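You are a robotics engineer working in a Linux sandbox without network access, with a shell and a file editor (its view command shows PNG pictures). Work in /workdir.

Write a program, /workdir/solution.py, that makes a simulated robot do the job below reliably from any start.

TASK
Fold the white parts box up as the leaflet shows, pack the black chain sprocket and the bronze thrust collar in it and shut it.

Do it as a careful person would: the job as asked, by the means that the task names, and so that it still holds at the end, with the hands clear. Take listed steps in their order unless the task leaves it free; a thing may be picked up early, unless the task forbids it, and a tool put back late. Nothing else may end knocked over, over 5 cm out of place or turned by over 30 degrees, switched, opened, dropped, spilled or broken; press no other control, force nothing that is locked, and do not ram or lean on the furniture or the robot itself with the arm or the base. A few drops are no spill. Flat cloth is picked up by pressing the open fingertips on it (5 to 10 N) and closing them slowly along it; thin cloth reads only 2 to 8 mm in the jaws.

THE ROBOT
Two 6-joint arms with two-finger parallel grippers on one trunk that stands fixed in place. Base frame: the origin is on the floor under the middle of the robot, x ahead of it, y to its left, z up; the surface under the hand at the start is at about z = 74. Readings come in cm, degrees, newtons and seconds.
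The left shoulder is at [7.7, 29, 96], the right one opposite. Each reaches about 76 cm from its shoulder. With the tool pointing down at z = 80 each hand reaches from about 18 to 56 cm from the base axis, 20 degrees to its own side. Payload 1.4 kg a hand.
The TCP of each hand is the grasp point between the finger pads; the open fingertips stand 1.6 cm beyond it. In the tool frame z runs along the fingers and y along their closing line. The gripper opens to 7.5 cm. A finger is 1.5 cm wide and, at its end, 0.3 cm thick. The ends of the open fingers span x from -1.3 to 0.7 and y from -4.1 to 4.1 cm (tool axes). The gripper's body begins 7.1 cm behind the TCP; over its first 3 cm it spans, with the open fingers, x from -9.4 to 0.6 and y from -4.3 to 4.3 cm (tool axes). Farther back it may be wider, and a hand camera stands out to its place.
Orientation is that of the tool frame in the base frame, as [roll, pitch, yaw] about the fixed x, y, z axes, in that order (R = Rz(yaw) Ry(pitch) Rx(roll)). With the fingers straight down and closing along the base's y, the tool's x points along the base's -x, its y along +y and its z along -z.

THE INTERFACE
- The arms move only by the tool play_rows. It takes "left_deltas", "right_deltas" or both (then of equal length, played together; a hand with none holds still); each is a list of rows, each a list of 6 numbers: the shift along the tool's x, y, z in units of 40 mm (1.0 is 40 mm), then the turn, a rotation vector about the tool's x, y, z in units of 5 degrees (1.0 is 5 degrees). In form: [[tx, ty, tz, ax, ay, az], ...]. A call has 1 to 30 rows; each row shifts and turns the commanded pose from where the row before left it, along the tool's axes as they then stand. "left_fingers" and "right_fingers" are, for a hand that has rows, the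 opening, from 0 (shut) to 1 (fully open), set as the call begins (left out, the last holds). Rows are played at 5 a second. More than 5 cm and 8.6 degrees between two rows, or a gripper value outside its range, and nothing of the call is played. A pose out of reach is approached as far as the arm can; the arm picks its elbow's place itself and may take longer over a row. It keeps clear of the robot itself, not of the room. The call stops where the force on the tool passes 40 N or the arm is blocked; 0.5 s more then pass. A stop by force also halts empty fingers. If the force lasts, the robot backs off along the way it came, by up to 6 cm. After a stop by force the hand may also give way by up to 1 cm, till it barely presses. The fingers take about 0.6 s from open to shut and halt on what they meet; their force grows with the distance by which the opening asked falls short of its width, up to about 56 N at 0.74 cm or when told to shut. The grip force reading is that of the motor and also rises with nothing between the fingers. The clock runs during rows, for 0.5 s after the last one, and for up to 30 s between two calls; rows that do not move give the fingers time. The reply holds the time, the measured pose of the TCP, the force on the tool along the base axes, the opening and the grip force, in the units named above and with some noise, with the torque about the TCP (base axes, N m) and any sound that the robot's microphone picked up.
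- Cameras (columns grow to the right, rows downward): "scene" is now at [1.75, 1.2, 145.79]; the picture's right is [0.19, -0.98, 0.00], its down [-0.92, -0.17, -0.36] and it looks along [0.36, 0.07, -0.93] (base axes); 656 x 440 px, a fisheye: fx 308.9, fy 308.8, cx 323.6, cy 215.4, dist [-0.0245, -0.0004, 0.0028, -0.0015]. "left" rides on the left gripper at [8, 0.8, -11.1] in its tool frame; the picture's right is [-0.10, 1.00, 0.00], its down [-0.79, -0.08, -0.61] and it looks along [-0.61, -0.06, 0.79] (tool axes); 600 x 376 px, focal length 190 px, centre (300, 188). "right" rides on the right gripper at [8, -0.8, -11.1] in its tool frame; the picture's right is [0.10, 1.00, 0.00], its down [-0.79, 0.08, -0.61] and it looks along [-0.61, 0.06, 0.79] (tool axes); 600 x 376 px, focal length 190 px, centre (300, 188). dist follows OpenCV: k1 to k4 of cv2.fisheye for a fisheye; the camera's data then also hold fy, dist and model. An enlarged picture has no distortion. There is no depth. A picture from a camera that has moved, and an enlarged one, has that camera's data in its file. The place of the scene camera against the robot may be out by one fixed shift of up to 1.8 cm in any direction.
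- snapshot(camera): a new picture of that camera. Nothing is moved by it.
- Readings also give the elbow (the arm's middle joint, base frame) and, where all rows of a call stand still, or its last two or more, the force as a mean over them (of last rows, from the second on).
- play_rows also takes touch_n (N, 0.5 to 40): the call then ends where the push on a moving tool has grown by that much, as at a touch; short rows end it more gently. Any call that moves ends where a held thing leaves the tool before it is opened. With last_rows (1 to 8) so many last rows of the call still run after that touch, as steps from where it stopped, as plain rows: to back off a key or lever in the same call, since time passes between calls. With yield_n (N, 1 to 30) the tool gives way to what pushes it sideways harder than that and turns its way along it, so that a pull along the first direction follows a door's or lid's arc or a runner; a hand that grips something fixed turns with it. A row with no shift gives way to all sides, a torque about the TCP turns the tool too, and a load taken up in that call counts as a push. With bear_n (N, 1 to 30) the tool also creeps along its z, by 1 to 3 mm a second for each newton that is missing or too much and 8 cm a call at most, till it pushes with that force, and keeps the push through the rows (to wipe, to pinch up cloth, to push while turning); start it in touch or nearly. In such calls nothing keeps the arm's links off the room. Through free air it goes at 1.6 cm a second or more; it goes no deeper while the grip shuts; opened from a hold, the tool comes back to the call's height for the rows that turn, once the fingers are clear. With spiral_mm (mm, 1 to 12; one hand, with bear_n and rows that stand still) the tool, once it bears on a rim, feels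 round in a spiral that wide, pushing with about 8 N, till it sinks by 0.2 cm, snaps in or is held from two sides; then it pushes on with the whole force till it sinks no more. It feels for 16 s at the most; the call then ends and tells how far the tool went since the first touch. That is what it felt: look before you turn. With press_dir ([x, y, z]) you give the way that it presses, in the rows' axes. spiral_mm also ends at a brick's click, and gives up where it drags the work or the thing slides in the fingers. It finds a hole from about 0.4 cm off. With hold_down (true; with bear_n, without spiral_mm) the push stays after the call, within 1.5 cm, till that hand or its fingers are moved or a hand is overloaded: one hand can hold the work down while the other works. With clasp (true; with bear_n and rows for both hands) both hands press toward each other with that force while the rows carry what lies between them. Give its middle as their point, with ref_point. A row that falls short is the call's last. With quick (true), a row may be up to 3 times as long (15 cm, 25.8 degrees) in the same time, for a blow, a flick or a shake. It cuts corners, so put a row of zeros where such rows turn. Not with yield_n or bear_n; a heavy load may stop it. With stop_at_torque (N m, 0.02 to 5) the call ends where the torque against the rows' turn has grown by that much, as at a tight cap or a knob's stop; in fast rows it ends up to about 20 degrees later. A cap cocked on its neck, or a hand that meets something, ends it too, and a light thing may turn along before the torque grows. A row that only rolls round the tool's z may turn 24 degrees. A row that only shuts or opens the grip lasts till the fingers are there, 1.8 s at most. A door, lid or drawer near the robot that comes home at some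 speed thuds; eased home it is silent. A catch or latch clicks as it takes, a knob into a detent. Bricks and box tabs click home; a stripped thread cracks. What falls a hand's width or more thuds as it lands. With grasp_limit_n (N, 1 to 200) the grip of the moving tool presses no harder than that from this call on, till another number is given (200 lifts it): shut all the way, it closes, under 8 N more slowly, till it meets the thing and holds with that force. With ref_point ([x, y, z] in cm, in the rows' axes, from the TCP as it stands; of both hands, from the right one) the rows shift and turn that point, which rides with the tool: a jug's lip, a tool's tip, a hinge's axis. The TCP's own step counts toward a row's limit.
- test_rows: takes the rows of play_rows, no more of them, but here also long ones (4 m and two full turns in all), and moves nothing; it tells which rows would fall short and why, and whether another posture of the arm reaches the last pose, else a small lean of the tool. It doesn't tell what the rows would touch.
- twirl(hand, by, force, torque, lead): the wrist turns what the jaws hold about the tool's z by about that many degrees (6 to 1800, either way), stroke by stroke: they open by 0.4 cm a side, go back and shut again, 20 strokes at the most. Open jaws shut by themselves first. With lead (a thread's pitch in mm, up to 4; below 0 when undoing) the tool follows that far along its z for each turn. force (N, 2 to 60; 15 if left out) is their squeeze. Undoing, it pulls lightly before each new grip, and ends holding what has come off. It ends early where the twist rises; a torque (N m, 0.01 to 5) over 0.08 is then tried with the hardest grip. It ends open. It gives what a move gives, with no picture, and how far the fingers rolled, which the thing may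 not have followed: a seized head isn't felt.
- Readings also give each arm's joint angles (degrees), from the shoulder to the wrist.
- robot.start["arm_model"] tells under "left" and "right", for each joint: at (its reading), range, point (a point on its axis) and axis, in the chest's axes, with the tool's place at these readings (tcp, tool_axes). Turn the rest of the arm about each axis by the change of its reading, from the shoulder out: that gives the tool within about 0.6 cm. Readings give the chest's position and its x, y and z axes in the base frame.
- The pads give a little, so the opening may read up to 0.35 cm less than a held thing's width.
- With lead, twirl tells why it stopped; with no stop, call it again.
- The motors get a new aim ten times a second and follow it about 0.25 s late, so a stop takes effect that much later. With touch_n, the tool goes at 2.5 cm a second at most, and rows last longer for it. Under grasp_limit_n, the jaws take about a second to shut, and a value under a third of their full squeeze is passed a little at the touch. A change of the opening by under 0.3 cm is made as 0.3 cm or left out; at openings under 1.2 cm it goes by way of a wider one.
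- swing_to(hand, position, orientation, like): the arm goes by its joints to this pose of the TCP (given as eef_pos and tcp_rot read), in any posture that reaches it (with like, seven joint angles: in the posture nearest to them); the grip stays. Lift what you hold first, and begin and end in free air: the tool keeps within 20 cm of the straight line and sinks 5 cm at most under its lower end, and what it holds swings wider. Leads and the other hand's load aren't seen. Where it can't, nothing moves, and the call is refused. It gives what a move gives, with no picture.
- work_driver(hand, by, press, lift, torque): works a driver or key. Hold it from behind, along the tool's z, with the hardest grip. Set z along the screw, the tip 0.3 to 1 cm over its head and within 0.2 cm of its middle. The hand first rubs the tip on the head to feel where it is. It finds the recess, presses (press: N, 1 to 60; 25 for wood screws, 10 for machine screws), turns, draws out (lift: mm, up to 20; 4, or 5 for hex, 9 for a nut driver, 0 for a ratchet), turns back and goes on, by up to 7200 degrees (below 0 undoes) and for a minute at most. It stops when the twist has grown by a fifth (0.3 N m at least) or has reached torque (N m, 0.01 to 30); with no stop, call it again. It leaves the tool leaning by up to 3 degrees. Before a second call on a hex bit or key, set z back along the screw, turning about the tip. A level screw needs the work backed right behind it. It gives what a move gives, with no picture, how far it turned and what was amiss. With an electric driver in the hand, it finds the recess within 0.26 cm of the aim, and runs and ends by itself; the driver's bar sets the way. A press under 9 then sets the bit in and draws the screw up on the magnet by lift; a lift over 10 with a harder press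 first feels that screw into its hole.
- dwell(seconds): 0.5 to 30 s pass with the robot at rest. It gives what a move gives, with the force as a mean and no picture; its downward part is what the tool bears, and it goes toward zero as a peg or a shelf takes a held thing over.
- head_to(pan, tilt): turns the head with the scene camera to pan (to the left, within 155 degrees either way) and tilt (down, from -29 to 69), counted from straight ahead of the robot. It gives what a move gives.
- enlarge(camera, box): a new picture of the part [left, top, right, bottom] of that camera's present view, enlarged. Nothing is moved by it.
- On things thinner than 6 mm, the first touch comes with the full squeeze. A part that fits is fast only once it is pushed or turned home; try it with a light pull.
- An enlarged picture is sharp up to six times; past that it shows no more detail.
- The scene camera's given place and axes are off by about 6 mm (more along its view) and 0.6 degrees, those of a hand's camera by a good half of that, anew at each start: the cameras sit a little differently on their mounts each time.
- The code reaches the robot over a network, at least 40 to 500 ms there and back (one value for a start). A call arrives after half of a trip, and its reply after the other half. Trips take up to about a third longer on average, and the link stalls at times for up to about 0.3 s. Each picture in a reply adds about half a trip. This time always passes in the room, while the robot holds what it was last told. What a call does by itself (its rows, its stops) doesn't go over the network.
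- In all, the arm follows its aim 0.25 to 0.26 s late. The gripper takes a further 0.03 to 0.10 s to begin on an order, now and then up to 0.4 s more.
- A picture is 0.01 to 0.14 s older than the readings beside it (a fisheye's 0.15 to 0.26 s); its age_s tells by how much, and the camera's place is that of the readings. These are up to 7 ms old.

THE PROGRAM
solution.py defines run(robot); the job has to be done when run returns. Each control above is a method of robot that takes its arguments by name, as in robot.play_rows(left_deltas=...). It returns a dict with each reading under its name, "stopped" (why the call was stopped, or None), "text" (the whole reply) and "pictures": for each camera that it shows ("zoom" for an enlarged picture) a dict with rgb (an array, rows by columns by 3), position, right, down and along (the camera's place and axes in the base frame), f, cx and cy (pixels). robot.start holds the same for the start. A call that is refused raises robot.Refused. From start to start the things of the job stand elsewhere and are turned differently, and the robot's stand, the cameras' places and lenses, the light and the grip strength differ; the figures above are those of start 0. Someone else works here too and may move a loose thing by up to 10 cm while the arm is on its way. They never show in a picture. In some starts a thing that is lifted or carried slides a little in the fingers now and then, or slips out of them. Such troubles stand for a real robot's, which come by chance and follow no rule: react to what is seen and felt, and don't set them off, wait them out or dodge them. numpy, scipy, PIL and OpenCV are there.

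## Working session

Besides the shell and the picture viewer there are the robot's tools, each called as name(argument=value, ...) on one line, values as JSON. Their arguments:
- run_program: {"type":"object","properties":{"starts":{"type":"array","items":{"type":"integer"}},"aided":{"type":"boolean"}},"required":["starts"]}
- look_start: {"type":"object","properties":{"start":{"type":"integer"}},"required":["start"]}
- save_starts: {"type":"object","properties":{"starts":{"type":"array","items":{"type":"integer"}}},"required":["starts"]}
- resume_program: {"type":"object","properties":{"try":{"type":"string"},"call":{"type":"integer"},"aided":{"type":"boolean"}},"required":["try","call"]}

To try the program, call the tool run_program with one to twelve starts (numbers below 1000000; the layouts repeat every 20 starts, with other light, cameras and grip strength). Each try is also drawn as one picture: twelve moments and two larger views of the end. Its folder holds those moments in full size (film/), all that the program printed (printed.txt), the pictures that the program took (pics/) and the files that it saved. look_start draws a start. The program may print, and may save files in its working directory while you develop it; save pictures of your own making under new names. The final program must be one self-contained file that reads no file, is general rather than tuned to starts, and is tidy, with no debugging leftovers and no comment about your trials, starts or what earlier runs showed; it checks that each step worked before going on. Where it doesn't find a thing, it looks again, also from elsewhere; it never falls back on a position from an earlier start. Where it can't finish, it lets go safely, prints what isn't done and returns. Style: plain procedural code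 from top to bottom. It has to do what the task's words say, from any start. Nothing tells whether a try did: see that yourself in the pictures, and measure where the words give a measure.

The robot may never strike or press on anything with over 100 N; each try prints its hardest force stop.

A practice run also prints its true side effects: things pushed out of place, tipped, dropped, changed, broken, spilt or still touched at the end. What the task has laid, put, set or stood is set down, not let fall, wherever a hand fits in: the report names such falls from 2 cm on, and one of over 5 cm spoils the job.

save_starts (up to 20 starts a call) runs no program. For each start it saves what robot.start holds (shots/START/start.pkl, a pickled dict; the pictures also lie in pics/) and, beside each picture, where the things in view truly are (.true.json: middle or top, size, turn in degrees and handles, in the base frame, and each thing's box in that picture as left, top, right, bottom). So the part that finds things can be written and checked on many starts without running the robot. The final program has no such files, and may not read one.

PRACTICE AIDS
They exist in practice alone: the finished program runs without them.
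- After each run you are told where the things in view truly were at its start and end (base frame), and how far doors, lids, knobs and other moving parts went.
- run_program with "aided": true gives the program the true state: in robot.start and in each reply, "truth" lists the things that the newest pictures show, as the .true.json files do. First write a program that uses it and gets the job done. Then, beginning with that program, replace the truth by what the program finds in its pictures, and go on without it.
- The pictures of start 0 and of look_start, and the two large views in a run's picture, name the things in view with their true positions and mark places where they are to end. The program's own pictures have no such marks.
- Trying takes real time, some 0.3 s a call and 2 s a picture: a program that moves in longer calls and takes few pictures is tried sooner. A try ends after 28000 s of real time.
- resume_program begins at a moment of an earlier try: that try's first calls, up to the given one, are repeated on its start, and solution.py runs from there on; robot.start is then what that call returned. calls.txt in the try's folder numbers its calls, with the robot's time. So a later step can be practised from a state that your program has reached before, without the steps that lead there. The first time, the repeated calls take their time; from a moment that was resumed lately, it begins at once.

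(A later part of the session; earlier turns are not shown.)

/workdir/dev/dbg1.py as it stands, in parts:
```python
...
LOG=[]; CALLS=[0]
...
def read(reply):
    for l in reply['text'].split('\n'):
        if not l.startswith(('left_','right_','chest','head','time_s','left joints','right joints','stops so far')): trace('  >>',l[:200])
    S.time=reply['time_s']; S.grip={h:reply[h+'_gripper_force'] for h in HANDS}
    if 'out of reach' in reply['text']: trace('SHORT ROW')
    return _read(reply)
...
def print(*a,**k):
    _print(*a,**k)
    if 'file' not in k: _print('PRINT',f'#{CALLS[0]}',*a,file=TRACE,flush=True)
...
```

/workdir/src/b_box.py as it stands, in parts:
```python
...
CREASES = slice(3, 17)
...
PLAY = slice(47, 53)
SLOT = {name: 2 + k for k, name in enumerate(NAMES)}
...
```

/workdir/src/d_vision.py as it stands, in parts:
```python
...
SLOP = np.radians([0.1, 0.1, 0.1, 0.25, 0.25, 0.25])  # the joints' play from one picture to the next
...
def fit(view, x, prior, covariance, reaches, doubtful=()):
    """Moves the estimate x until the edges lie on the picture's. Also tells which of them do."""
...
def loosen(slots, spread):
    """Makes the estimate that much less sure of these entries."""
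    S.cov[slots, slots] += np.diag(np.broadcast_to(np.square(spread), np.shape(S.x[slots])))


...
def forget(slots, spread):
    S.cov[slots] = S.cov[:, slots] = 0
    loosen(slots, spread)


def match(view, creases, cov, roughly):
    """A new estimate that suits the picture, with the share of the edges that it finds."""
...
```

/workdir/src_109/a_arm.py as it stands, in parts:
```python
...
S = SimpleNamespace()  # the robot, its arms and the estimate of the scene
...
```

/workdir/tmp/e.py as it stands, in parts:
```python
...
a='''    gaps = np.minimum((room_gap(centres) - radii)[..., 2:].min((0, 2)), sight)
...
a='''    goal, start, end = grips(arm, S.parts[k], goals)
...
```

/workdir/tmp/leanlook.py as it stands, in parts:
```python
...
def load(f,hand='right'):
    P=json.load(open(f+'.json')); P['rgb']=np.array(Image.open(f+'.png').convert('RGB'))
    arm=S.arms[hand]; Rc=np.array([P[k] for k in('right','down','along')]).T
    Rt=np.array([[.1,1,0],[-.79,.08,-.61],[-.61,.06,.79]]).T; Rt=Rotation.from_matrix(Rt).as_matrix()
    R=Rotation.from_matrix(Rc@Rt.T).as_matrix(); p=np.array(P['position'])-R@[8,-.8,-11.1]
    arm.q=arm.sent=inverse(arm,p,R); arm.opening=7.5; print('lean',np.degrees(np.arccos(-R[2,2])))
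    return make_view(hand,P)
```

View /workdir/tmp/a.png

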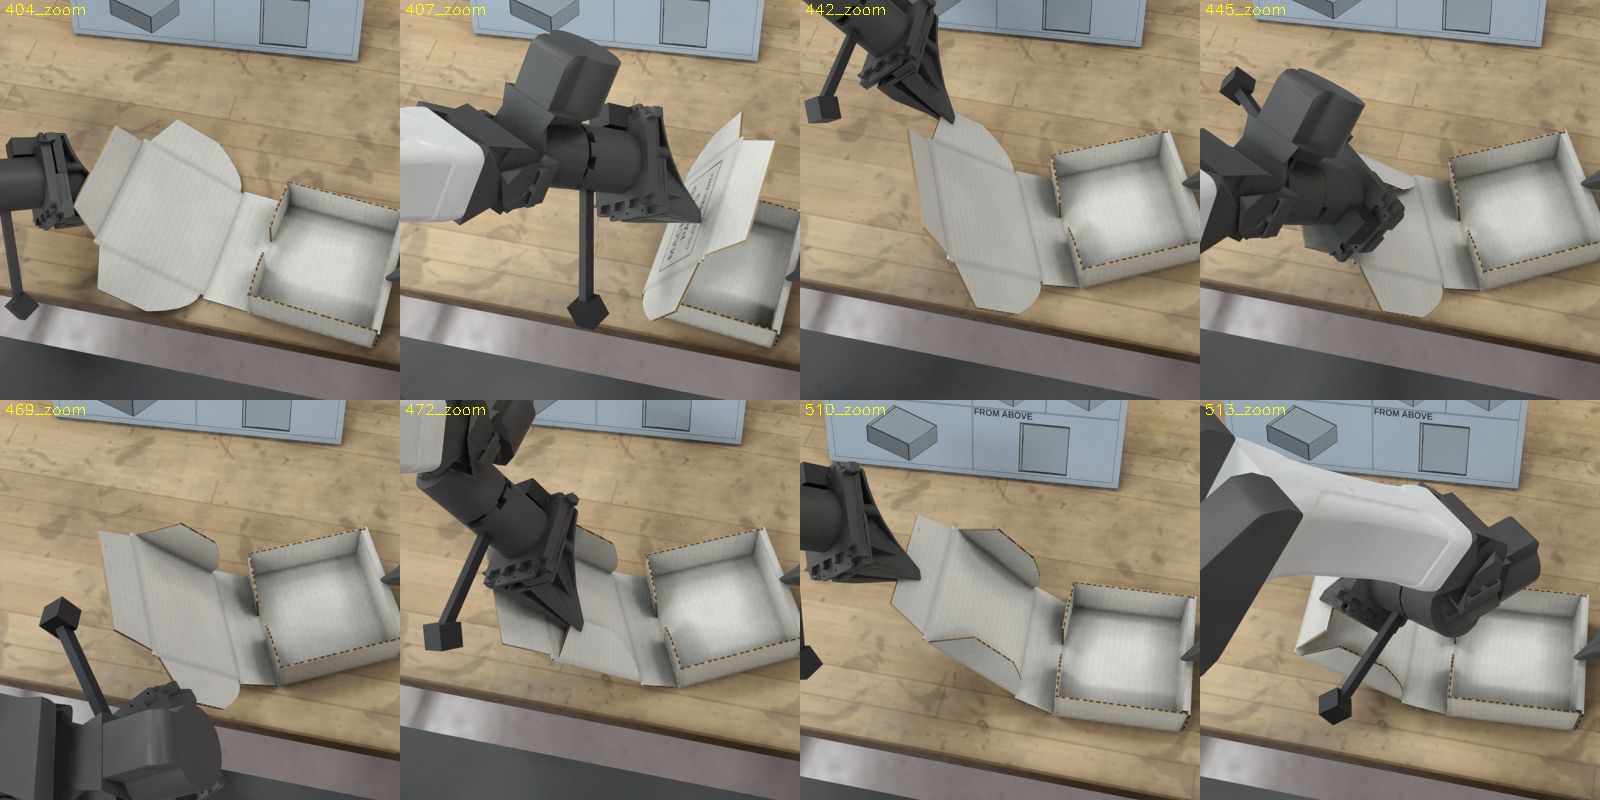

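```bash
cd /workdir && cat src/d_vision.py; ls runs/111_start100; ls tmp/*.py | tr '\n' ' '; sed -n 60,100p dev/dbg1.py
```

```text
# ---------------------------------------------------------------- seeing the box

APEX = np.array([0.6, 0.15, 1.6])  # the corner of a fingertip that the hand's camera sees
SLOP = np.radians([0.1, 0.1, 0.1, 0.25, 0.25, 0.25])  # the joints' play from one picture to the next


def make_view(name, picture):
    """A picture, its camera's data and the state of the arms as it was taken."""
    red, green, blue = np.moveaxis(picture["rgb"].astype(np.float32), 2, 0)
    return SimpleNamespace(
        name=name, rgb=picture["rgb"], dist=picture.get("dist"),
        white=cv2.GaussianBlur(np.maximum(np.minimum(green, blue) - 0.5 * red, 0), (0, 0), 0.6),
        f=np.array([picture["f"], picture.get("fy", picture["f"])]),
        centre=np.array([picture["cx"], picture["cy"]]) - 0.5,
        p=np.array(picture["position"], float),
        R=Rotation.from_matrix(np.array([picture[k] for k in ("right", "down", "along")]).T).as_matrix(),
        arms={arm.hand: (arm.q, arm.sent - arm.q, arm.opening) for arm in S.arms.values()})


def link_angles(arm, q, pull, x):
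    """Where the links truly are when the motors read q and are pulled that far further."""
    return q + x[MOUNT[arm.hand]][:6] + sag(arm, q) - BACKLASH * np.clip(pull, -0.03, 0.03)


def turning(axes, pivots):
    """Twists (turn, then shift of the origin) of rotations about these lines."""
    return np.c_[axes, np.cross(pivots, axes)]


def shifting(axes):
    return np.c_[0 * axes, axes]


def camera_pose(view, x):
    """The camera's true place and axes, and how each entry of the estimate would move it."""
    twists, mount = np.zeros((len(x), 6)), x[MOUNT[view.name]][-6:]
    if view.name == "scene":
        eye, axes, frame = view.p + mount[:3], matrix(mount[3:]) @ view.R, np.eye(3)
        twists[PLAY] = np.r_[shifting(frame) * 5, turning(frame, eye) * 0.05]
    else:
        arm, (q, pull, _) = S.arms[view.name], view.arms[view.name]
        _, _, p, R = forward(arm, q)
        points, joint_axes, tcp, frame = forward(arm, link_angles(arm, q, pull, x) + x[PLAY])
        eye = tcp + frame @ ((view.p - p) @ R + mount[:3])
        axes = frame @ matrix(mount[3:]) @ R.T @ view.R
        twists[PLAY] = twists[MOUNT[view.name]][:6] = turning(joint_axes, points)
    twists[MOUNT[view.name]][-6:] = np.r_[shifting(frame.T), turning(frame.T, eye)]
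    return eye, axes, twists


def project(view, eye, axes, points):
    x, y, z = np.moveaxis((points - eye) @ axes, -1, 0)
    if view.dist is None:
        scale = 1 / np.maximum(z, 0.1)
    else:
        r = np.maximum(np.hypot(x, y), 1e-9)
        t = np.arctan2(r, z)
        scale = t * np.polyval([*view.dist[::-1], 1], t * t) / r
    return np.stack([x * scale, y * scale], -1) * view.f + view.centre


def sample(image, pixels):
    return map_coordinates(image, [pixels[..., 1], pixels[..., 0]], order=1, mode="nearest")


def in_plain_view(view, x, eye, points, pixels):
    """Which points lie in the picture and are hidden by neither arm."""
    height, width = view.white.shape
    free = np.all((pixels > 4) & (pixels < [width - 5, height - 5]), -1) & ~behind_fingers(view, pixels)
    rays = (points - eye) / norm(points - eye)[..., None]
    for hand, (q, pull, opening) in view.arms.items():
        if hand != view.name:
            centres, radii = balls(S.arms[hand], link_angles(S.arms[hand], q, pull, x), opening)
            along = np.clip(rays @ (centres - eye).T, 0, norm(points - eye)[..., None])
            free &= np.all(norm(centres - eye) ** 2 - along ** 2 > (radii + 0.8) ** 2, -1)
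    return free


def behind_fingers(view, pixels):
    """Which pixels of a hand's camera its own gripper may fill."""
    rows, across = pixels[..., 1], abs(pixels[..., 0] - 300)
    if view.name == "scene":
        return np.zeros(rows.shape, bool)
    half_width = np.interp(rows, [150, 200, 240, 275, 376], [12, 38, 70, 125, 135])
    opening = view.arms[view.name][2]
    between = (rows < 238) & (across < 6.3 * opening - 8)
    return (rows > 150) & (across < half_width + 9 * opening) & ~between


def panels_on_rays(frames, eye, points, margin):
    """Whether another panel lies before, or behind, each rim point as seen from the eye."""
    before, behind = np.zeros((2, len(points)), bool)
    for k, (R, t) in enumerate(zip(*frames[:2])):
        start, rays = (eye - t) @ R, (points - eye) @ R
        reach = -start[2] / np.where(abs(rays[:, 2]) < 1e-6, 1e-6, rays[:, 2])
        outline = np.array(PANELS[NAMES[k]][3])
        sides = np.roll(outline, -1, axis=0) - outline
        outward = sides[:, ::-1] * [1, -1] / norm(sides)[:, None]
        beyond = (start + rays * reach[:, None])[:, :2] @ outward.T - (outline * outward).sum(1)
        hit = (beyond.max(1) < margin) & (EDGE_PANEL != k) & (reach > 0)
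        before |= hit & (reach < 1)
        behind |= hit & (reach >= 1)
    return before, behind


def edges_in_view(view, x, doubtful=()):
    """The rims that should show as steps from white to dark, but for those that doubtful creases move."""
    frames, (eye, axes, twists) = panel_frames(x), camera_pose(view, x)
    R = frames[0][EDGE_PANEL]
    points = np.einsum("nij,nj->ni", R, EDGE) + frames[1][EDGE_PANEL]
    outward, to_eye = np.einsum("nij,nj->ni", R, EDGE_OUT), (eye - points) / norm(eye - points)[:, None]
    face = R[:, :, 2] * np.sign(np.where(EDGE_FOLDED, (to_eye * R[:, :, 2]).sum(1), EDGE[:, 2]))[:, None]
    face_on, cut_on = (to_eye * face).sum(1), (to_eye * outward).sum(1)
    darkward = outward * face_on[:, None] - face * cut_on[:, None]
    rounded = points + 1.1 * HALF_CARD * darkward * (EDGE_FOLDED / norm(darkward))[:, None]
    pixels = project(view, eye, axes, points)
    slopes = np.stack([project(view, eye, axes, points + 0.01 * e) - pixels for e in np.eye(3)], -1) * 100
    along = np.einsum("nij,nj->ni", slopes, np.cross(face, outward))
    across = along[:, ::-1] * [1, -1] / (norm(along)[:, None] + 1e-9)
    across *= np.sign(np.einsum("ni,nij,nj->n", across, slopes, darkward))[:, None]
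    gradient = np.einsum("ni,nij->nj", across, slopes)
    cut_width = -2 * HALF_CARD * (gradient * face).sum(1)
    beside = 2.5 * gradient / (norm(gradient)[:, None] ** 2 + 1e-9)
    hidden = panels_on_rays(frames, eye, rounded, 0.15)[0]
    covered, backed = panels_on_rays(frames, eye, rounded + beside, 0.15)
    white = (face_on > 0.15) | panels_on_rays(frames, eye, points - beside, -0.15)[1]
    on_table = eye[0] + to_eye[:, 0] * (eye[2] - TABLE) / -np.maximum(to_eye[:, 2], 0.01) > S.table_edge + 2
    clear = ~hidden & ~covered & ~MOVES[:, [NAMES.index(name) for name in doubtful]].any(1)[EDGE_PANEL]
    lit = ~EDGE_FOLDED | (face[:, 2] > 0.5) | (points[:, 2] > TABLE + 5.4)
    outline = clear & (face_on > 0.15) & ~backed & on_table & lit
    seen = (outline | clear & white & (cut_width > 1.5) & ~EDGE_FOLDED) & ((points - eye) @ axes[:, 2] > 2)
    seen &= in_plain_view(view, x, eye, points, pixels)
    box = np.zeros_like(twists)
    box[:2], box[2:17] = shifting(np.eye(3)[:2]), turning(*frames[2:])
    wrench = np.c_[np.cross(points, gradient), gradient]
    jacobian = wrench @ (box - twists).T
    jacobian[:, CREASES] *= MOVES[EDGE_PANEL, 1:]
    glare = to_eye[:, 2] < 0.55  # the table behind these may shine as brightly as the card
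    return SimpleNamespace(seen=seen, glare=glare, outline=outline, points=points, outward=outward,
                           pixels=pixels, across=across, jacobian=jacobian)


def find_steps(view, pixels, across, reach):
    """The offset and height of the best step from white to dark within reach of each pixel."""
    half = max(2, int(reach / 2))
    offsets = np.arange(-2 * reach - half, 2 * reach + half + 1) * 0.5
    line, along = pixels[:, None] + across[:, None] * offsets[:, None], across[:, None, ::-1] * [1, -1]
    profiles = np.mean([sample(view.white, line + k * along) for k in (-2, 0, 2)], 0)
    kernel = np.r_[np.ones(half), 0, -np.ones(half)] / half
    steps = np.lib.stride_tricks.sliding_window_view(profiles, len(kernel), axis=1) @ kernel
    offsets = offsets[half:-half]
    best = np.clip((steps * (1 - 0.3 * (offsets / reach) ** 2)).argmax(1), 1, len(offsets) - 2)
    low, peak, high = (steps[np.arange(len(best)), best + k] for k in (-1, 0, 1))
    return offsets[best] + np.clip(0.25 * (low - high) / np.minimum(low - 2 * peak + high, -1e-6), -0.5, 0.5), peak


def fit(view, x, prior, covariance, reaches, doubtful=()):
    """Moves the estimate x until the edges lie on the picture's. Also tells which of them do."""
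    trust = np.linalg.inv(covariance)
    for reach in reaches:
        edges = edges_in_view(view, x, doubtful)
        offset, height = find_steps(view, edges.pixels, edges.across, reach)
        found = edges.seen & (height > max(8, 0.3 * np.percentile(np.r_[0, height[edges.seen]], 80)))
        J, change = edges.jacobian, np.zeros(len(x))
        for scale in np.maximum(0.5, reach * 0.5 * 0.7 ** np.arange(5)):
            weight = 0.15 * found / (1 + ((offset - J @ change) / scale) ** 2) ** 2 / scale ** 2
            information = (J.T * weight) @ J + trust
            change = np.linalg.solve(information, (J.T * weight) @ offset + trust @ (prior - x))
        x = x + change
    return x, np.linalg.inv(information), found | edges.seen & ~edges.glare, found & (abs(offset - J @ change) < 1)


def start_estimate(x, y, yaw):
    hand = np.r_[np.radians([2, 2, 2, 2.5, 2.5, 2.5]), 0.35, 0.3, 0.4, np.radians([0.4] * 3)]
    S.x = np.r_[x, y, yaw, np.zeros(50)]
    S.cov = np.diag(np.r_[2, 2, 0.05, [0.002] * 14, hand, hand, [1.2] * 3, [0.012] * 3, [1] * 6] ** 2)


def loosen(slots, spread):
    """Makes the estimate that much less sure of these entries."""
    S.cov[slots, slots] += np.diag(np.broadcast_to(np.square(spread), np.shape(S.x[slots])))


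def fingertip_pixel(view, expected):
    """The apex of the dark finger that points up the picture near this pixel, or None."""
    corner = np.round(expected).astype(int) - 16
    patch = view.rgb[corner[1]:corner[1] + 36, corner[0]:corner[0] + 33, 0].astype(np.float32)
    patch = cv2.GaussianBlur(cv2.resize(patch, None, fx=4, fy=4, interpolation=cv2.INTER_CUBIC), (0, 0), 2)
    finger, ground = np.percentile(patch[-8:], 10), np.median(patch)
    labels = cv2.connectedComponents((patch < (finger + ground) / 2).astype(np.uint8))[1]
    rows, columns = np.nonzero(labels == labels[-1, patch[-1].argmin()])
    widths = np.bincount(rows - rows.min(), minlength=13)
    if ground < 1.6 * finger or rows.min() < 4 or widths[6] < 14 or not 18 <= widths[12] <= 28:
        return None
    return corner + (np.array([columns[rows < rows.min() + 5].mean(), rows.min() - 0.5]) - 1.5) / 4


def fit_fingertips(view):
    """Places a hand's camera against its own fingertips."""
    arm, slots = S.arms[view.name], np.r_[MOUNT[view.name]][6:]
    _, _, p, R = forward(arm, link_angles(arm, *view.arms[arm.hand][:2], S.x) + S.x[PLAY])
    for side in (-1, 1):
        tip = p + R @ (APEX * [1, side, 1] + [0, side * arm.opening / 2, 0])
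        expected, *moved = [project(view, *camera_pose(view, x)[:2], tip)
                            for x in [S.x, *(S.x + 1e-4 * np.eye(len(S.x))[slots])]]
        found = fingertip_pixel(view, expected)
        if found is not None:
            J = np.zeros((2, len(S.x)))
            J[:, slots] = (moved - expected).T / 1e-4
            gain = S.cov @ J.T @ np.linalg.inv(J @ S.cov @ J.T + 0.7 ** 2 * np.eye(2))
            S.x, S.cov = S.x + gain @ (found - expected), S.cov - gain @ J @ S.cov


def search_pose(view, x, shift, turn, step, doubtful=()):
    """Tries the box in all places this near to x; gives the one where its outline shows best."""
    edges, (eye, axes, _) = edges_in_view(view, x, doubtful), camera_pose(view, x)
    chosen = np.nonzero(edges.outline & ((EDGE_PANEL > 0) | (step < 0.6)))[0][::2]
    rim = edges.points[chosen] - [*x[:2], 0]
    outward = edges.outward[chosen] * np.where(EDGE_PANEL[chosen] > 0, 0.8 * step, 0.24)[:, None]
    rows, columns = np.indices(view.white.shape)
    light = np.pad(np.log(view.white + 5), 1, constant_values=np.nan)
    light[1:-1, 1:-1][behind_fingers(view, np.stack([columns, rows], -1))] = np.nan
    steps = np.arange(-(shift // step), shift // step + 1) * step
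    places = np.stack(np.meshgrid(steps, steps, [0]), -1).reshape(-1, 1, 3)
    best, pose = -np.inf, x[POSE]
    for yaw in np.arange(-(turn // (3 * step)), turn // (3 * step) + 1) * 3 * step:
        sides = []
        for side in (-1.3, 1):
            points = (rim + side * outward) @ spin(2, np.radians(yaw)).T + places + [*x[:2], 0]
            pixels = np.clip(project(view, eye, axes, points) + 1.5, 0, np.array(light.shape[::-1]) - 1).astype(int)
            sides.append(light[pixels[..., 1], pixels[..., 0]])
        score = np.nansum(np.clip(sides[0] - sides[1], -0.2, 0.4) - 0.1, 1) - 0.05 * norm(places[:, 0])
        if score.max() - 0.01 * abs(yaw) > best:
            best, pose = score.max() - 0.01 * abs(yaw), x[POSE] + places[score.argmax(), 0] + [0, 0, np.radians(yaw)]
    return np.r_[pose, x[3:]]


def search_angles(view, x, ranges):
    """Tries these creases at all angles in their ranges; gives the estimate where the edges show best."""
    grid = list(product(*[np.linspace(low, high, int((high - low) / 3) + 1) for low, high in ranges.values()]))
    trials, heights = np.tile(x, (len(grid), 1)), []
    trials[:, [SLOT[name] for name in ranges]] = np.radians(grid)
    for trial in trials:
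        edges = edges_in_view(view, trial)
        offset, height = find_steps(view, edges.pixels[edges.seen], edges.across[edges.seen], 3)
        heights.append(height * np.exp(-(offset / 2.5) ** 2))
    full = 0.7 * np.percentile(np.concatenate(heights + [[15]]), 90)
    scores = [np.sum(np.clip(height / full, 0, 1) - 0.4) for height in heights]
    return trials[np.argmax(scores - 1.5 * abs(trials - x).sum(1))]


def forget(slots, spread):
    S.cov[slots] = S.cov[:, slots] = 0
    loosen(slots, spread)


def match(view, creases, cov, roughly):
    """A new estimate that suits the picture, with the share of the edges that it finds."""
    x, prior, cov = S.x.copy(), S.x.copy(), cov.copy()
    if roughly:
        x = fit(view, search_pose(view, x, 6, 9, 0.75), prior, cov, (16, 12))[0]
    elif cov[0, 0] > 0.5:
        x = search_pose(view, x, min(5, 2 * cov[0, 0] ** 0.5), 100 * cov[2, 2] ** 0.5, 0.5, creases)
    x = fit(view, x, prior, cov, (9, 5, 3), creases)[0]
    edges = [name for name in creases if "back" in creases and PANELS[name][0] == "lid"]  # these are tried last
    for wall in dict.fromkeys(lineage(name)[-2] for name in creases):
        x = search_angles(view, x, {name: creases[name] for name in creases
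                                    if wall in lineage(name) and name not in edges})
    for name in edges:
        x = search_angles(view, x, {name: creases[name]})
    for slot in map(SLOT.get, creases):
        prior[slot] = x[slot]
        cov[slot] = cov[:, slot] = 0
        cov[slot, slot] = 0.01
    x, cov, seen, good = fit(view, x, prior, cov, (4, 3, 2))
    return SimpleNamespace(x=x, cov=cov, good=good, share=good.sum() / max(seen.sum(), 50))


def see(view, creases, roughly=False):
    """Updates the estimate from a picture; creases gives ranges for those whose angles are in doubt."""
    S.x[PLAY] = 0
    forget(PLAY, SLOP)
    loosen(CREASES, 0.02 * (S.x[CREASES] > 0.1))
    best = match(view, creases, S.cov, roughly)
    if best.share < 0.8:
        loosen(PLAY, 5 * SLOP)
        unmoved = S.cov.copy()
        loosen(POSE, [1.5, 1.5, 0.07])
        for cov, enough in ((S.cov, 0.8), (unmoved, 0.6)):
            if best.share < enough:
                best = max(best, match(view, creases, cov, roughly), key=lambda found: found.share)
    lid = np.degrees(best.x[SLOT["back"]] + best.x[SLOT["lid"]])
    if best.share < (np.interp(lid, [120, 175], [0.55, 0.3]) if angle("front") > 45 else 0.68):  # folded, it shows less
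        return False
    S.x, S.cov, S.good, S.share = best.x, best.cov, best.good, best.share
    return True
calls.txt
ck_10.pkl
ck_11.pkl
ck_12.pkl
ck_13.pkl
ck_14.pkl
ck_9.pkl
film
film.png
log.pkl
pics
printed.txt
scenes.pkl
solution.py
trace.txt
tmp/ac.py tmp/an.py tmp/an2.py tmp/an3.py tmp/an4.py tmp/an5.py tmp/an6.py tmp/aside_mc.py tmp/cal1.py tmp/cal2.py tmp/cal3.py tmp/d1.py tmp/d2.py tmp/d3.py tmp/disc_ev.py tmp/disc_set.py tmp/dr.py tmp/dr2.py tmp/e.py tmp/e1.py tmp/e2.py tmp/e3.py tmp/e4.py tmp/e5.py tmp/e6.py tmp/e_prise.py tmp/ears.py tmp/ed.py tmp/ed1.py tmp/ed2.py tmp/ed3.py tmp/ed4.py tmp/ed5.py tmp/ed6.py tmp/f1.py tmp/f2.py tmp/f3.py tmp/final_094.py tmp/final_103.py tmp/final_105.py tmp/final_109.py tmp/first_look.py tmp/fitout.py tmp/g.py tmp/g_fold_sweep.py tmp/in1.py tmp/lay.py tmp/leanlook.py tmp/lid.py tmp/lid2.py tmp/lidchk.py tmp/ll2.py tmp/ll3.py tmp/m1.py tmp/m2.py tmp/map.py tmp/old_fold.py tmp/ops1.py tmp/ops2.py tmp/ops3.py tmp/ops4.py tmp/ov.py tmp/plate.py tmp/prstat.py tmp/prstat2.py tmp/q.py tmp/r.py tmp/r1.py tmp/r118.py tmp/rect.py tmp/run_all.py tmp/run_from.py tmp/run_lid.py tmp/run_lid2.py tmp/run_lid3.py tmp/run_lid4.py tmp/run_lid_main.py tmp/run_new.py tmp/run_r2.py tmp/run_r3.py tmp/run_r4.py tmp/run_r5.py tmp/run_roll.py tmp/s1.py tmp/seq.py tmp/seq2.py tmp/seq3.py tmp/seq4.py tmp/sheet.py tmp/slot.py tmp/stat5.py tmp/stat6.py tmp/steps.py tmp/sub.py tmp/sv.py tmp/t1.py tmp/t2.py tmp/t3.py tmp/t4.py tmp/t5.py tmp/t6.py tmp/t7.py tmp/top.py tmp/tri.py tmp/unused.py tmp/v1.py tmp/v10.py tmp/v2.py tmp/v3.py tmp/v4.py tmp/v5.py tmp/v6.py tmp/v7.py tmp/v8.py tmp/v9.py tmp/w1.py tmp/w2.py tmp/wingstat.py tmp/wingstat2.py tmp/x1.py tmp/z.py     msg=f"  look {len(LOG)-1} #{CALLS[0]} {view.name[0]} ok={ok} {S.good.sum() if ok else 0}/{S.share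 if ok else 0:.2f} dpose {d[:2].round(1)} {np.degrees(d[2]):.1f} {wrong} {time.time()-t:.1f}s "+state(); trace(msg)
    if AIDED and (not ok and S.cov[0,0]>2.2 or ok and  (norm(d[:2])>3 or abs(d[2])>0.08 or abs(np.delete(d,[SLOT['top'],SLOT['inner']])[3:15]).max()>0.15)):
        trace('VISION RESET'); S.x,S.cov=x0,c0; S.x[:17]=xt[:17]; S.x[:2]+=getattr(S,'off',0); S.x[PLAY]=0; forget(POSE,[.3,.3,.02]); forget(CREASES,.02); forget(PLAY,0.003)
        S.x,S.cov,_,S.good=fit(view,S.x,S.x,S.cov,(8,5,3,2)); S.share=0; return True
    if ok: S.off=d[:2]
    return ok
AIDED=True; RETRY=False; SCENE_TAGS=(); SCENES=[]
def keep_scene():
    v=overview(10,62); SCENES.append((v,S.x.copy(),S.cov.copy(),true_x(),list(S.parts),S.table_edge,S.table_end,S.leaflet)); pickle.dump((S.arms,SCENES),open('scenes.pkl','wb'))
_print=print
def print(*a,**k):
    _print(*a,**k)
    if 'file' not in k: _print('PRINT',f'#{CALLS[0]}',*a,file=TRACE,flush=True)
def wrap(name):
    f=globals()[name]
    def g(*a,**k):
        r=f(*a,**k); say(name+' '+' '.join(short(x.name) + ' '+x.arm.hand[0] if hasattr(x,'name') and hasattr(x,'arm') else str(np.round(x,1)) for x in a if hasattr(x,'name') or isinstance(x,(int,float,np.ndarray)))); return r
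    globals()[name]=g
for n in 'drag carry pick_up prise bend press_over fold_ear roll_front let_go pack push_back_up turn_wing bend_flap swing_lid tuck_flap press_home shut_lid'.split():
    if n in globals(): wrap(n)
def zoom(cen=(0,0,3),size=110):
    if not hasattr(S,'scene'): S.scene=make_view('scene',S.robot.snapshot(camera='scene')['pictures']['scene'])
    q=project(S.scene,S.scene.p,S.scene.R,to_room(cen,np.eye(3))[0])
    S.robot.enlarge(camera='scene',box=[int(q[0]-size/2),int(q[1]-size/2),int(q[0]+size/2),int(q[1]+size/2)])
def checkpoint(tag):
    keep={k:v for k,v in vars(S).items() if k not in('robot','scene','seen','way','heard','next_steps')}
    pickle.dump((keep,CALLS[0]),open(f'ck_{tag}.pkl','wb')); say('CHECKPOINT '+tag); savelog()
def restore(robot,blob):
    keep,CALLS[0]=pickle.loads(zlib.decompress(base64.b64decode(blob))); vars(S).update(keep); S.robot=Counting(robot); S.way=None; S.heard=''; S.next_steps=[]; read(robot.start)
    for a in S.arms.values(): a.loaded=False
    S.parts=[getattr(p,'place',p) for p in S.parts if not getattr(p,'packed',False)]
def begin(robot):
    global T0; T0=time.time()
    try:
        get_ready(Counting(robot))
        for arm in S.arms.values(): attempt(calibrate,arm)
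        P=[S.truth[k]['centre'][:2] for k in ('black chain sprocket','bronze thrust collar') if k in getattr(S,'truth',{})]
        trace('room',S.table_edge,S.table_end,S.leaflet.foot,S.leaflet.half_width,S.leaflet.axes[:,0],S.parts,P)
        for h in HANDS: trace("mount",S.x[MOUNT[h]][6:9],np.degrees(S.x[MOUNT[h]][9:]),np.degrees(S.x[MOUNT[h]][:6]))
        attempt(put_aside); trace('parts',S.parts); checkpoint('0')
    finally: savelog()
```

```bash
cd /workdir && cat tmp/ov.py | head -40; cat tmp/v10.py | head -40; sed -n 100,130p dev/dbg1.py; cat dev/dbg0.py; cat tmp/run_all.py; nproc
```

```text
# ov.py RUN START:LOOK ... : replays looks, montage of overlays (fit with the true creases if it fails)
import sys,json,pickle,glob,time
src=''.join(open(f).read() for f in sorted(glob.glob('src/[a-y]_*.py')))
exec(compile(src,'SRC','exec')); exec(open('dev/dbg0.py').read())
ims=[]; cache={}
for a in sys.argv[2:]:
    s,k=map(int,a.split(':'))
    if s not in cache: cache[s]=pickle.load(open(f'runs/{int(sys.argv[1]):03d}_start{s}/log.pkl','rb'))
    S.arms,LOG,S.table_edge=cache[s]; v,x0,c0,cr,xt,ro=LOG[k]
    S.x,S.cov=x0.copy(),c0.copy(); S.x[PLAY]=0; forget(PLAY,np.radians([0.1,0.1,0.1,0.25,0.25,0.25])); loosen(CREASES,0.02*(S.x[CREASES]>0.1))
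    b=match(v,cr,S.cov,ro); print(a,v.name,f'{b.good.sum()}/{b.share:.2f}',cr,np.degrees(b.x[3:17]).round(),'\n   true',np.degrees(xt[3:17]).round(),(b.x-xt)[:3])
    im=overlay(v,b.x,b.good,2); ims.append(cv2.resize(im,(900,564),interpolation=cv2.INTER_AREA))
if len(ims)%2: ims.append(ims[0]*0)
cv2.imwrite('tmp/a.png',np.vstack([np.hstack(ims[i:i+2]) for i in range(0,len(ims),2)]))
import sys,json,pickle,glob,time
src=''.join(open(f).read() for f in sorted(glob.glob('src/[a-y]_*.py')))
src=src.replace("    if ground < 1.6 * finger","    W[:]=[np.sum(rows == rows.min() + k) for k in (6,12,20)]\n    if ground < 1.6 * finger")
exec(compile(src,'SRC','exec')); exec(open('dev/dbg0.py').read()); W=[]; good=[]; none=0
for d in sorted(glob.glob('runs/08[0-4]_start*')+glob.glob('runs/07[5-9]_start*')):
    try: S.arms,LOG,S.table_edge=pickle.load(open(d+'/log.pkl','rb'))
    except Exception: continue
    L=[l for l in LOG if l[0].name!='scene'][:8]
    if len(L)<8 or not L[0][5]: continue
    res={}
    for v,x0,c0,cr,xt,ro in L:
        start_estimate(0,0,0); arm=S.arms[v.name]; _,_,p,R=forward(arm,link_angles(arm,*v.arms[arm.hand][:2],S.x))
        for side in (-1,1):
            e=project(v,*camera_pose(v,S.x)[:2],p+R@(APEX*[1,side,1]+[0,side*v.arms[arm.hand][2]/2,0])); f=fingertip_pixel(v,e)
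            if f is None: none+=1
            else: res.setdefault((v.name,side),[]).append(np.r_[f-e,W])
    for k,a in res.items():
        a=np.array(a); dev=norm(a[:,:2]-np.median(a[:,:2],0))
        for x,dv in zip(a,dev):
            if dv>2.2: print(d,k,x,round(dv,1))
            else: good.append(np.r_[x[2:],dv])
good=np.array(good); print(len(good),'none',none); print(np.percentile(good,[0,1,5,50,95,99,100],axis=0))
    finally: savelog()
def resync(robot, blob, call):
    restore(robot, blob); CALLS[0] = call; S.next_steps=[]
    read(robot.start)
    for arm in S.arms.values():
        p, R = forward(arm, arm.q)[2:]
        swing(arm, inverse(arm, p + [0, 0, 1], R))
    S.robot.snapshot(camera='scene'); read(S.robot.dwell(seconds=0.5)); S.x[:17] = true_x()[:17]
def do_steps(first=0,last=99):
    steps=list_steps()
    try:
        for k,(_,do,ways,*goal) in enumerate(steps):
            if first<=k<last:
                S.next_steps=[step[2] for step in steps[k+1:] if step[2]]
                if RETRY: attempt(do,ways,*goal)
                else: do(ways,*goal)
                S.next_steps=[]
                if k+1 in SCENE_TAGS: keep_scene()
                checkpoint(str(k+1))
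    finally: savelog()

def finish(body):
    try: body()
    except Failed as e: print('FAILED',e)
    with suppress(Failed): let_go(); keep_scene()
    say('end',True); print('real',round(time.time()-T0))
T0=time.time()
import pickle, time, json
np.set_printoptions(precision=2, suppress=True, linewidth=200)
def overlay(view,x,good=None,k=2):
    e=edges_in_view(view,x); im=cv2.resize(view.rgb[:,:,::-1],None,fx=k,fy=k,interpolation=cv2.INTER_CUBIC)
    for i in np.where(e.seen)[0]:
        cv2.circle(im,tuple(((e.pixels[i]+0.5)*k*4-2).round().astype(int).tolist()),5,(0,200,0) if good is None or good[i] else (0,0,255),-1,shift=2)
    return im
def run(robot):
    global RETRY, AIDED
    RETRY=True; AIDED=False
    finish(lambda:(begin(robot),do_steps(0,99)))
2
```

```bash
cd /workdir && python3 tmp/ov.py 111 100:3 100:7 100:9 100:13 100:6 100:8
```

```text
100:3 left 221/0.82 {'back': (0, 66), 'lid': (-3, 36)} [89. 84. 96. 46.  8. 24. 93. -0. 90. 88. 89.  0. 90. 86.] 
   true [90. 85. 94. 41. 15. 22. 91.  0. 90. 88. 89.  0. 90. 86.] [0.51 0.12 0.  ]
100:7 left 148/0.86 {'back': (24, 66), 'lid': (-3, 36), ('wing', 1): (0, 114), 'flap': (0, 114)} [89. 84. 96. 42. 15. 42. 91. -0. 90. 88. 88. 94. 90. 85.] 
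   true [90. 85. 94. 42. 15. -3. 90.  0. 90. 88. 89. 95. 90. 86.] [ 0.59  0.09 -0.01]
100:9 left 128/0.84 {'back': (24, 66), 'lid': (-3, 36), ('wing', -1): (0, 114), 'flap': (0, 114)} [88. 85. 94. 39. 13.  0. 90. 96. 90. 88. 89. 95. 90. 85.] 
   true [90. 85. 94. 40. 12. -3. 90. 96. 90. 88. 89. 95. 90. 86.] [0.69 0.16 0.  ]
100:13 left 285/0.83 {'back': (24, 66), 'lid': (-3, 36), 'flap': (0, 114)} [89. 85. 94. 33. 14. 90. 91. 97. 90. 88. 89. 95. 90. 85.] 
   true [90. 85. 94. 33. 14. 57. 90. 96. 90. 88. 89. 95. 90. 86.] [0.55 0.33 0.01]
100:6 left 143/0.80 {} [89. 84. 96. 44.  8. 24. 91. -0. 90. 88. 88.  0. 90. 85.] 
   true [90. 85. 94. 40. 14. 22. 90.  0. 90. 88. 89.  0. 90. 86.] [0.57 0.02 0.01]
100:8 left 118/0.89 {} [89. 85. 94. 41. 15. -3. 90.  0. 90. 88. 89. 95. 90. 86.] 
   true [90. 85. 94. 42. 15. -3. 90.  0. 90. 88. 89. 95. 90. 86.] [ 0.59  0.12 -0.01]
```

View /workdir/tmp/a.png

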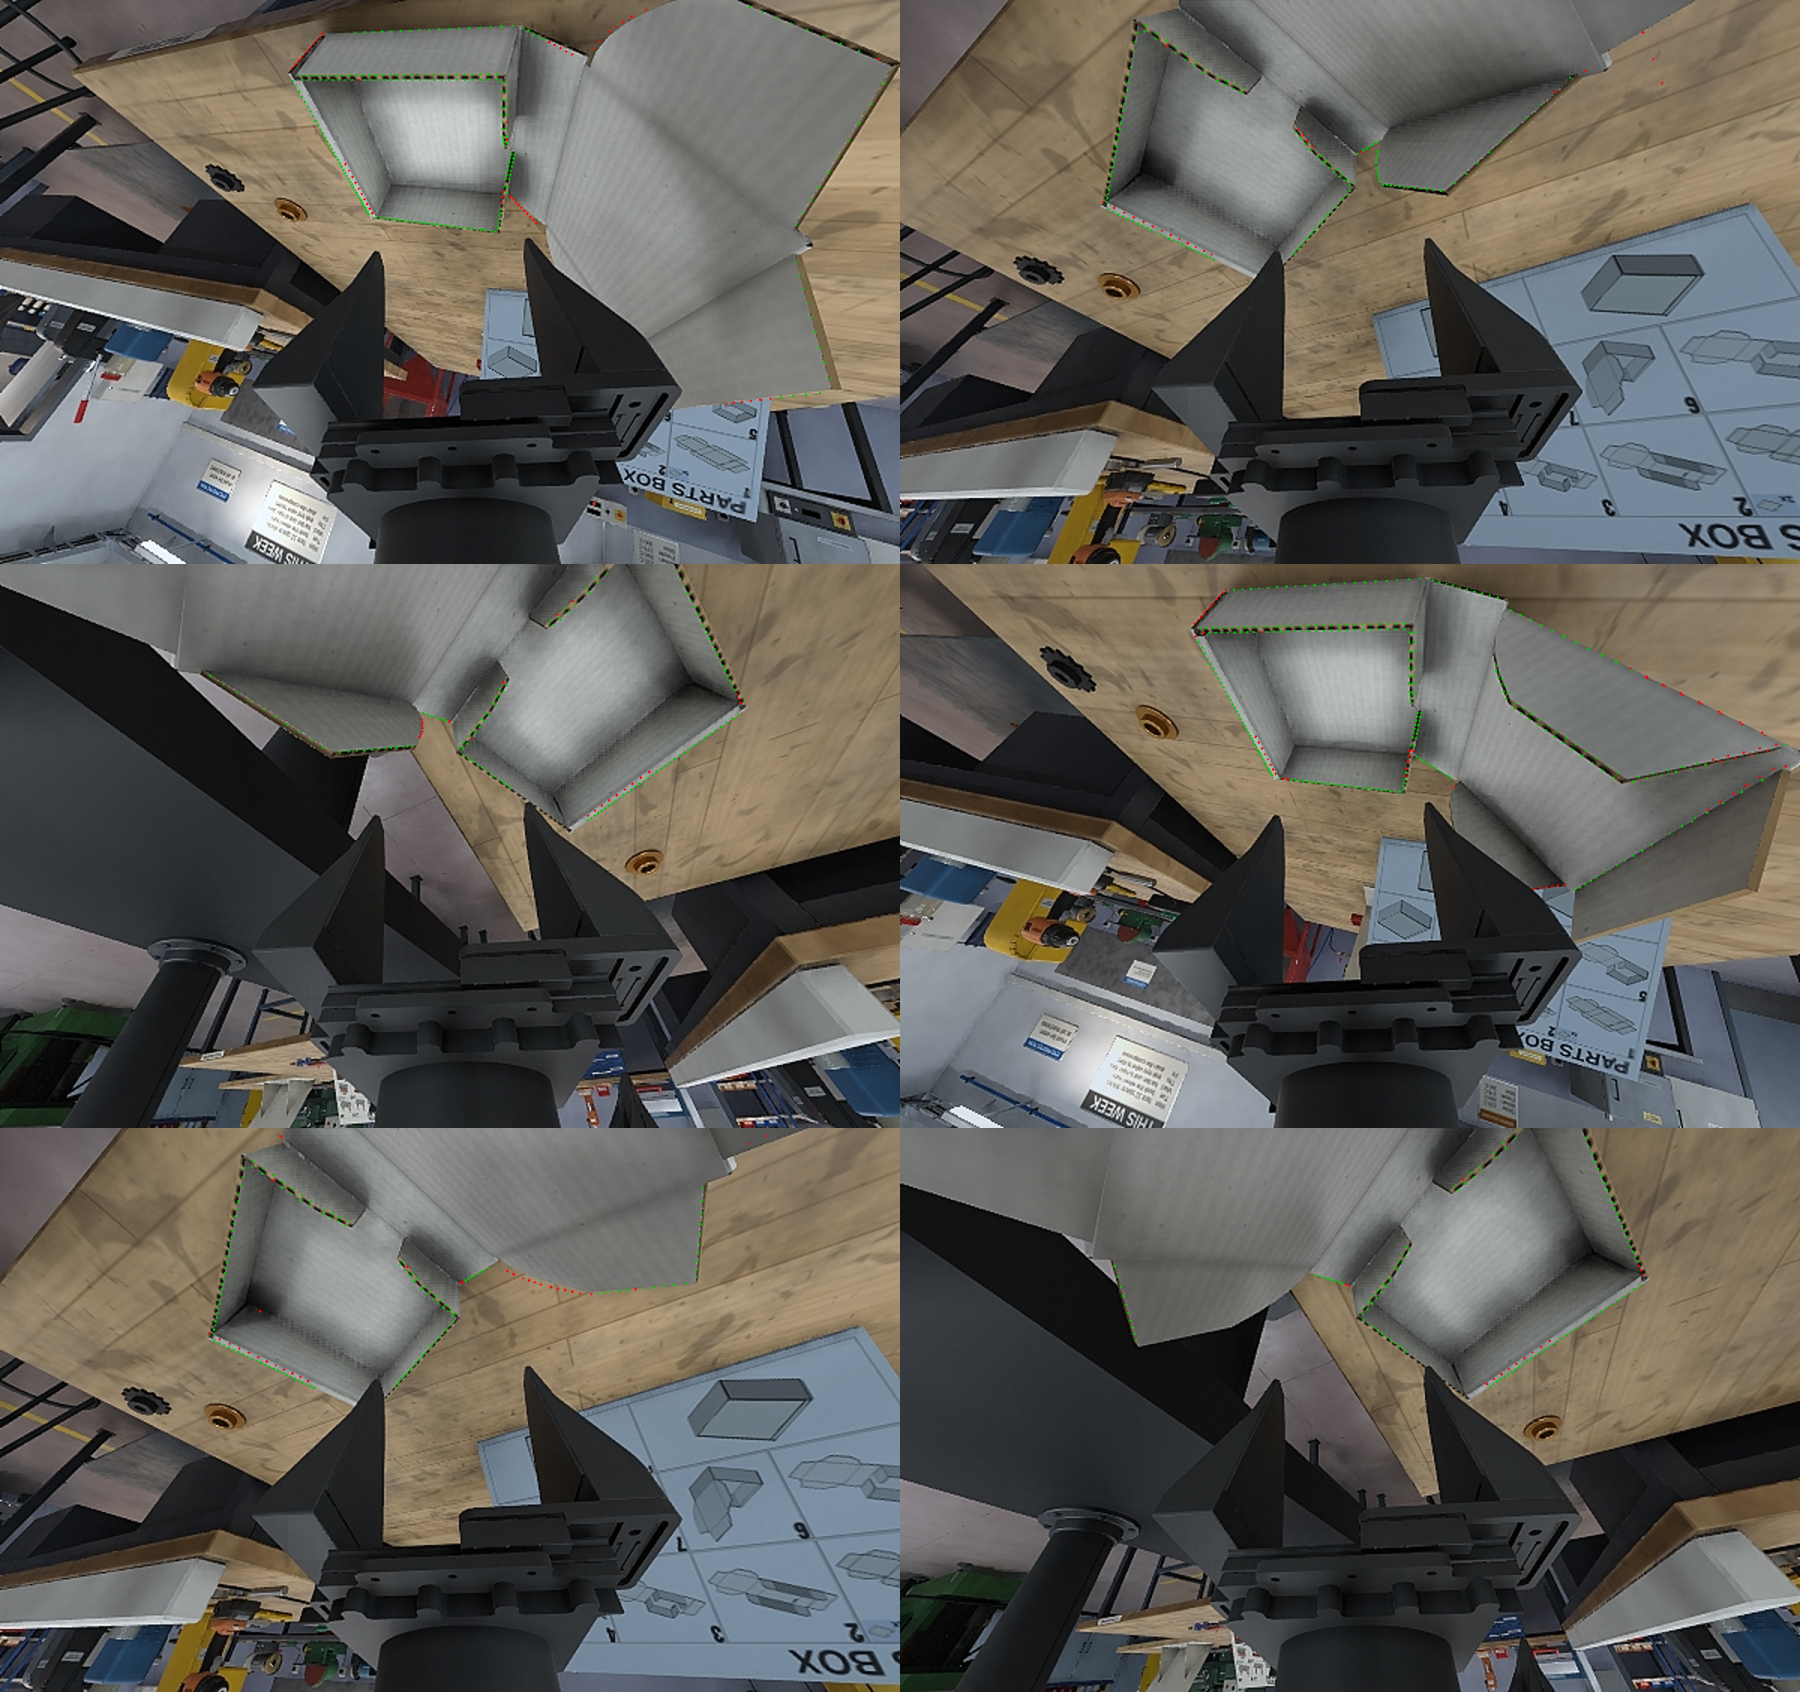

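```bash
cd /workdir && cat > tmp/fl.py <<'E'
import sys,json,pickle,glob,time
src=''.join(open(f).read() for f in sorted(glob.glob('src/[a-y]_*.py')))
src=src.replace("    return trials[np.argmax(scores -","    SC[:]=[grid,scores,[len(h) for h in heights],full]\n    return trials[np.argmax(scores -")
exec(compile(src,'SRC','exec')); exec(open('dev/dbg0.py').read()); SC=[]
S.arms,LOG,S.table_edge=pickle.load(open('runs/111_start100/log.pkl','rb'))
for k in (3,12,13,17):
    v,x0,c0,cr,xt,ro=LOG[k]
    S.x,S.cov=x0.copy(),c0.copy(); S.x[PLAY]=0; forget(PLAY,SLOP); loosen(CREASES,0.02*(S.x[CREASES]>0.1))
    b=match(v,{**cr,'flap':(-15,114)},S.cov,ro); g,s,n,full=SC
    print(k,'true',np.degrees(xt[[SLOT['back'],SLOT['lid'],SLOT['flap']]]),np.degrees(b.x[[SLOT['back'],SLOT['lid'],SLOT['flap']]]),full)
    print(' '.join(f'{a[0]:.0f}:{x-np.median(s):.0f}/{m}' for a,x,m in zip(g,s,n)))
    x=fit(v,b.x,b.x,b.cov+np.diag([0.01*(i in(SLOT['back'],SLOT['lid'])) for i in range(53)]),(9,6,4,3,2))
    print('  wide',np.degrees(x[0][[SLOT['back'],SLOT['lid'],SLOT['flap']]]),x[3].sum(),b.good.sum())
E
python3 tmp/fl.py
```

```text
3 true [41.1 14.9 21.7] [46.89  7.25 24.33] 25.667968424667087
-15:-4/285 -12:-3/285 -9:-2/284 -6:-2/284 -3:-1/284 0:-1/284 3:-0/283 6:-0/282 9:-0/281 12:0/280 15:0/280 18:1/279 21:4/278 24:9/278 27:3/277 30:2/276 33:0/276 36:0/275 39:-0/275 42:-0/275 45:0/274 48:0/274 51:-0/275 54:0/275 57:0/275 60:0/275 63:0/275 66:0/275 69:1/275 72:1/275 75:6/262 78:5/263 81:5/267 84:1/290 87:-1/290 90:-4/296 93:-5/299 96:-6/302 99:-9/314 102:-10/322 105:-10/322 108:-10/322 111:-10/323 114:-10/324
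  wide [46.36  7.96 24.09] 221 220
12 true [39.  12.1 -3.1] [38.43 12.66  3.1 ] 23.638375937159157
-15:-1/344 -12:-1/344 -9:-0/345 -6:2/346 -3:8/346 0:12/346 3:13/347 6:11/347 9:10/349 12:9/347 15:8/349 18:8/347 21:7/346 24:5/347 27:0/348 30:-1/347 33:-2/346 36:-1/345 39:0/345 42:1/344 45:0/344 48:0/344 51:0/342 54:-1/343 57:-0/343 60:-1/343 63:-0/343 66:-0/343 69:0/339 72:0/339 75:6/324 78:8/319 81:6/322 84:-4/353 87:-4/353 90:-7/359 93:-10/367 96:-13/374 99:-17/386 102:-19/395 105:-20/396 108:-20/397 111:-21/398 114:-20/399
  wide [38.34 12.78  2.8 ] 260 262
13 true [33.  14.2 57.4] [33.06 13.96 89.9 ] 23.896948088021315
-15:2/351 -12:2/350 -9:1/351 -6:1/352 -3:1/352 0:1/352 3:1/352 6:1/353 9:0/353 12:0/354 15:-0/354 18:0/354 21:-0/355 24:-0/356 27:-0/357 30:-1/357 33:-1/359 36:-1/360 39:-2/362 42:-2/364 45:-2/363 48:-3/363 51:-3/363 54:0/363 57:4/362 60:-1/361 63:-2/362 66:-2/362 69:-2/362 72:-1/362 75:-1/360 78:2/351 81:9/331 84:10/330 87:9/334 90:11/365 93:8/365 96:2/377 99:1/381 102:-1/393 105:0/411 108:-0/419 111:-2/419 114:-2/420
  wide [33.04 13.99 89.92] 286 285
17 true [33.  14.2 57.4] [32.82 13.85 58.6 ] 24.366961827629034
-15:-20/325 -12:-20/325 -9:-21/325 -6:-21/325 -3:-21/325 0:-21/325 3:-20/325 6:-19/326 9:-18/326 12:-12/315 15:-6/297 18:-2/293 21:5/307 24:-0/314 27:-2/312 30:-4/318 33:-4/330 36:-4/349 39:-3/350 42:-2/348 45:0/346 48:3/342 51:6/343 54:12/342 57:21/338 60:25/336 63:16/332 66:8/331 69:6/330 72:4/328 75:3/328 78:4/323 81:4/321 84:1/317 87:2/311 90:2/310 93:1/311 96:0/310 99:-0/311 102:-1/311 105:-0/311 108:3/303 111:6/296 114:6/298
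  wide [32.81 13.84 58.6 ] 283 285
```

```bash
cd /workdir && python3 tmp/ov.py 111 100:17 100:12 100:18 100:19 >/dev/null
```

```text
(no output)
```

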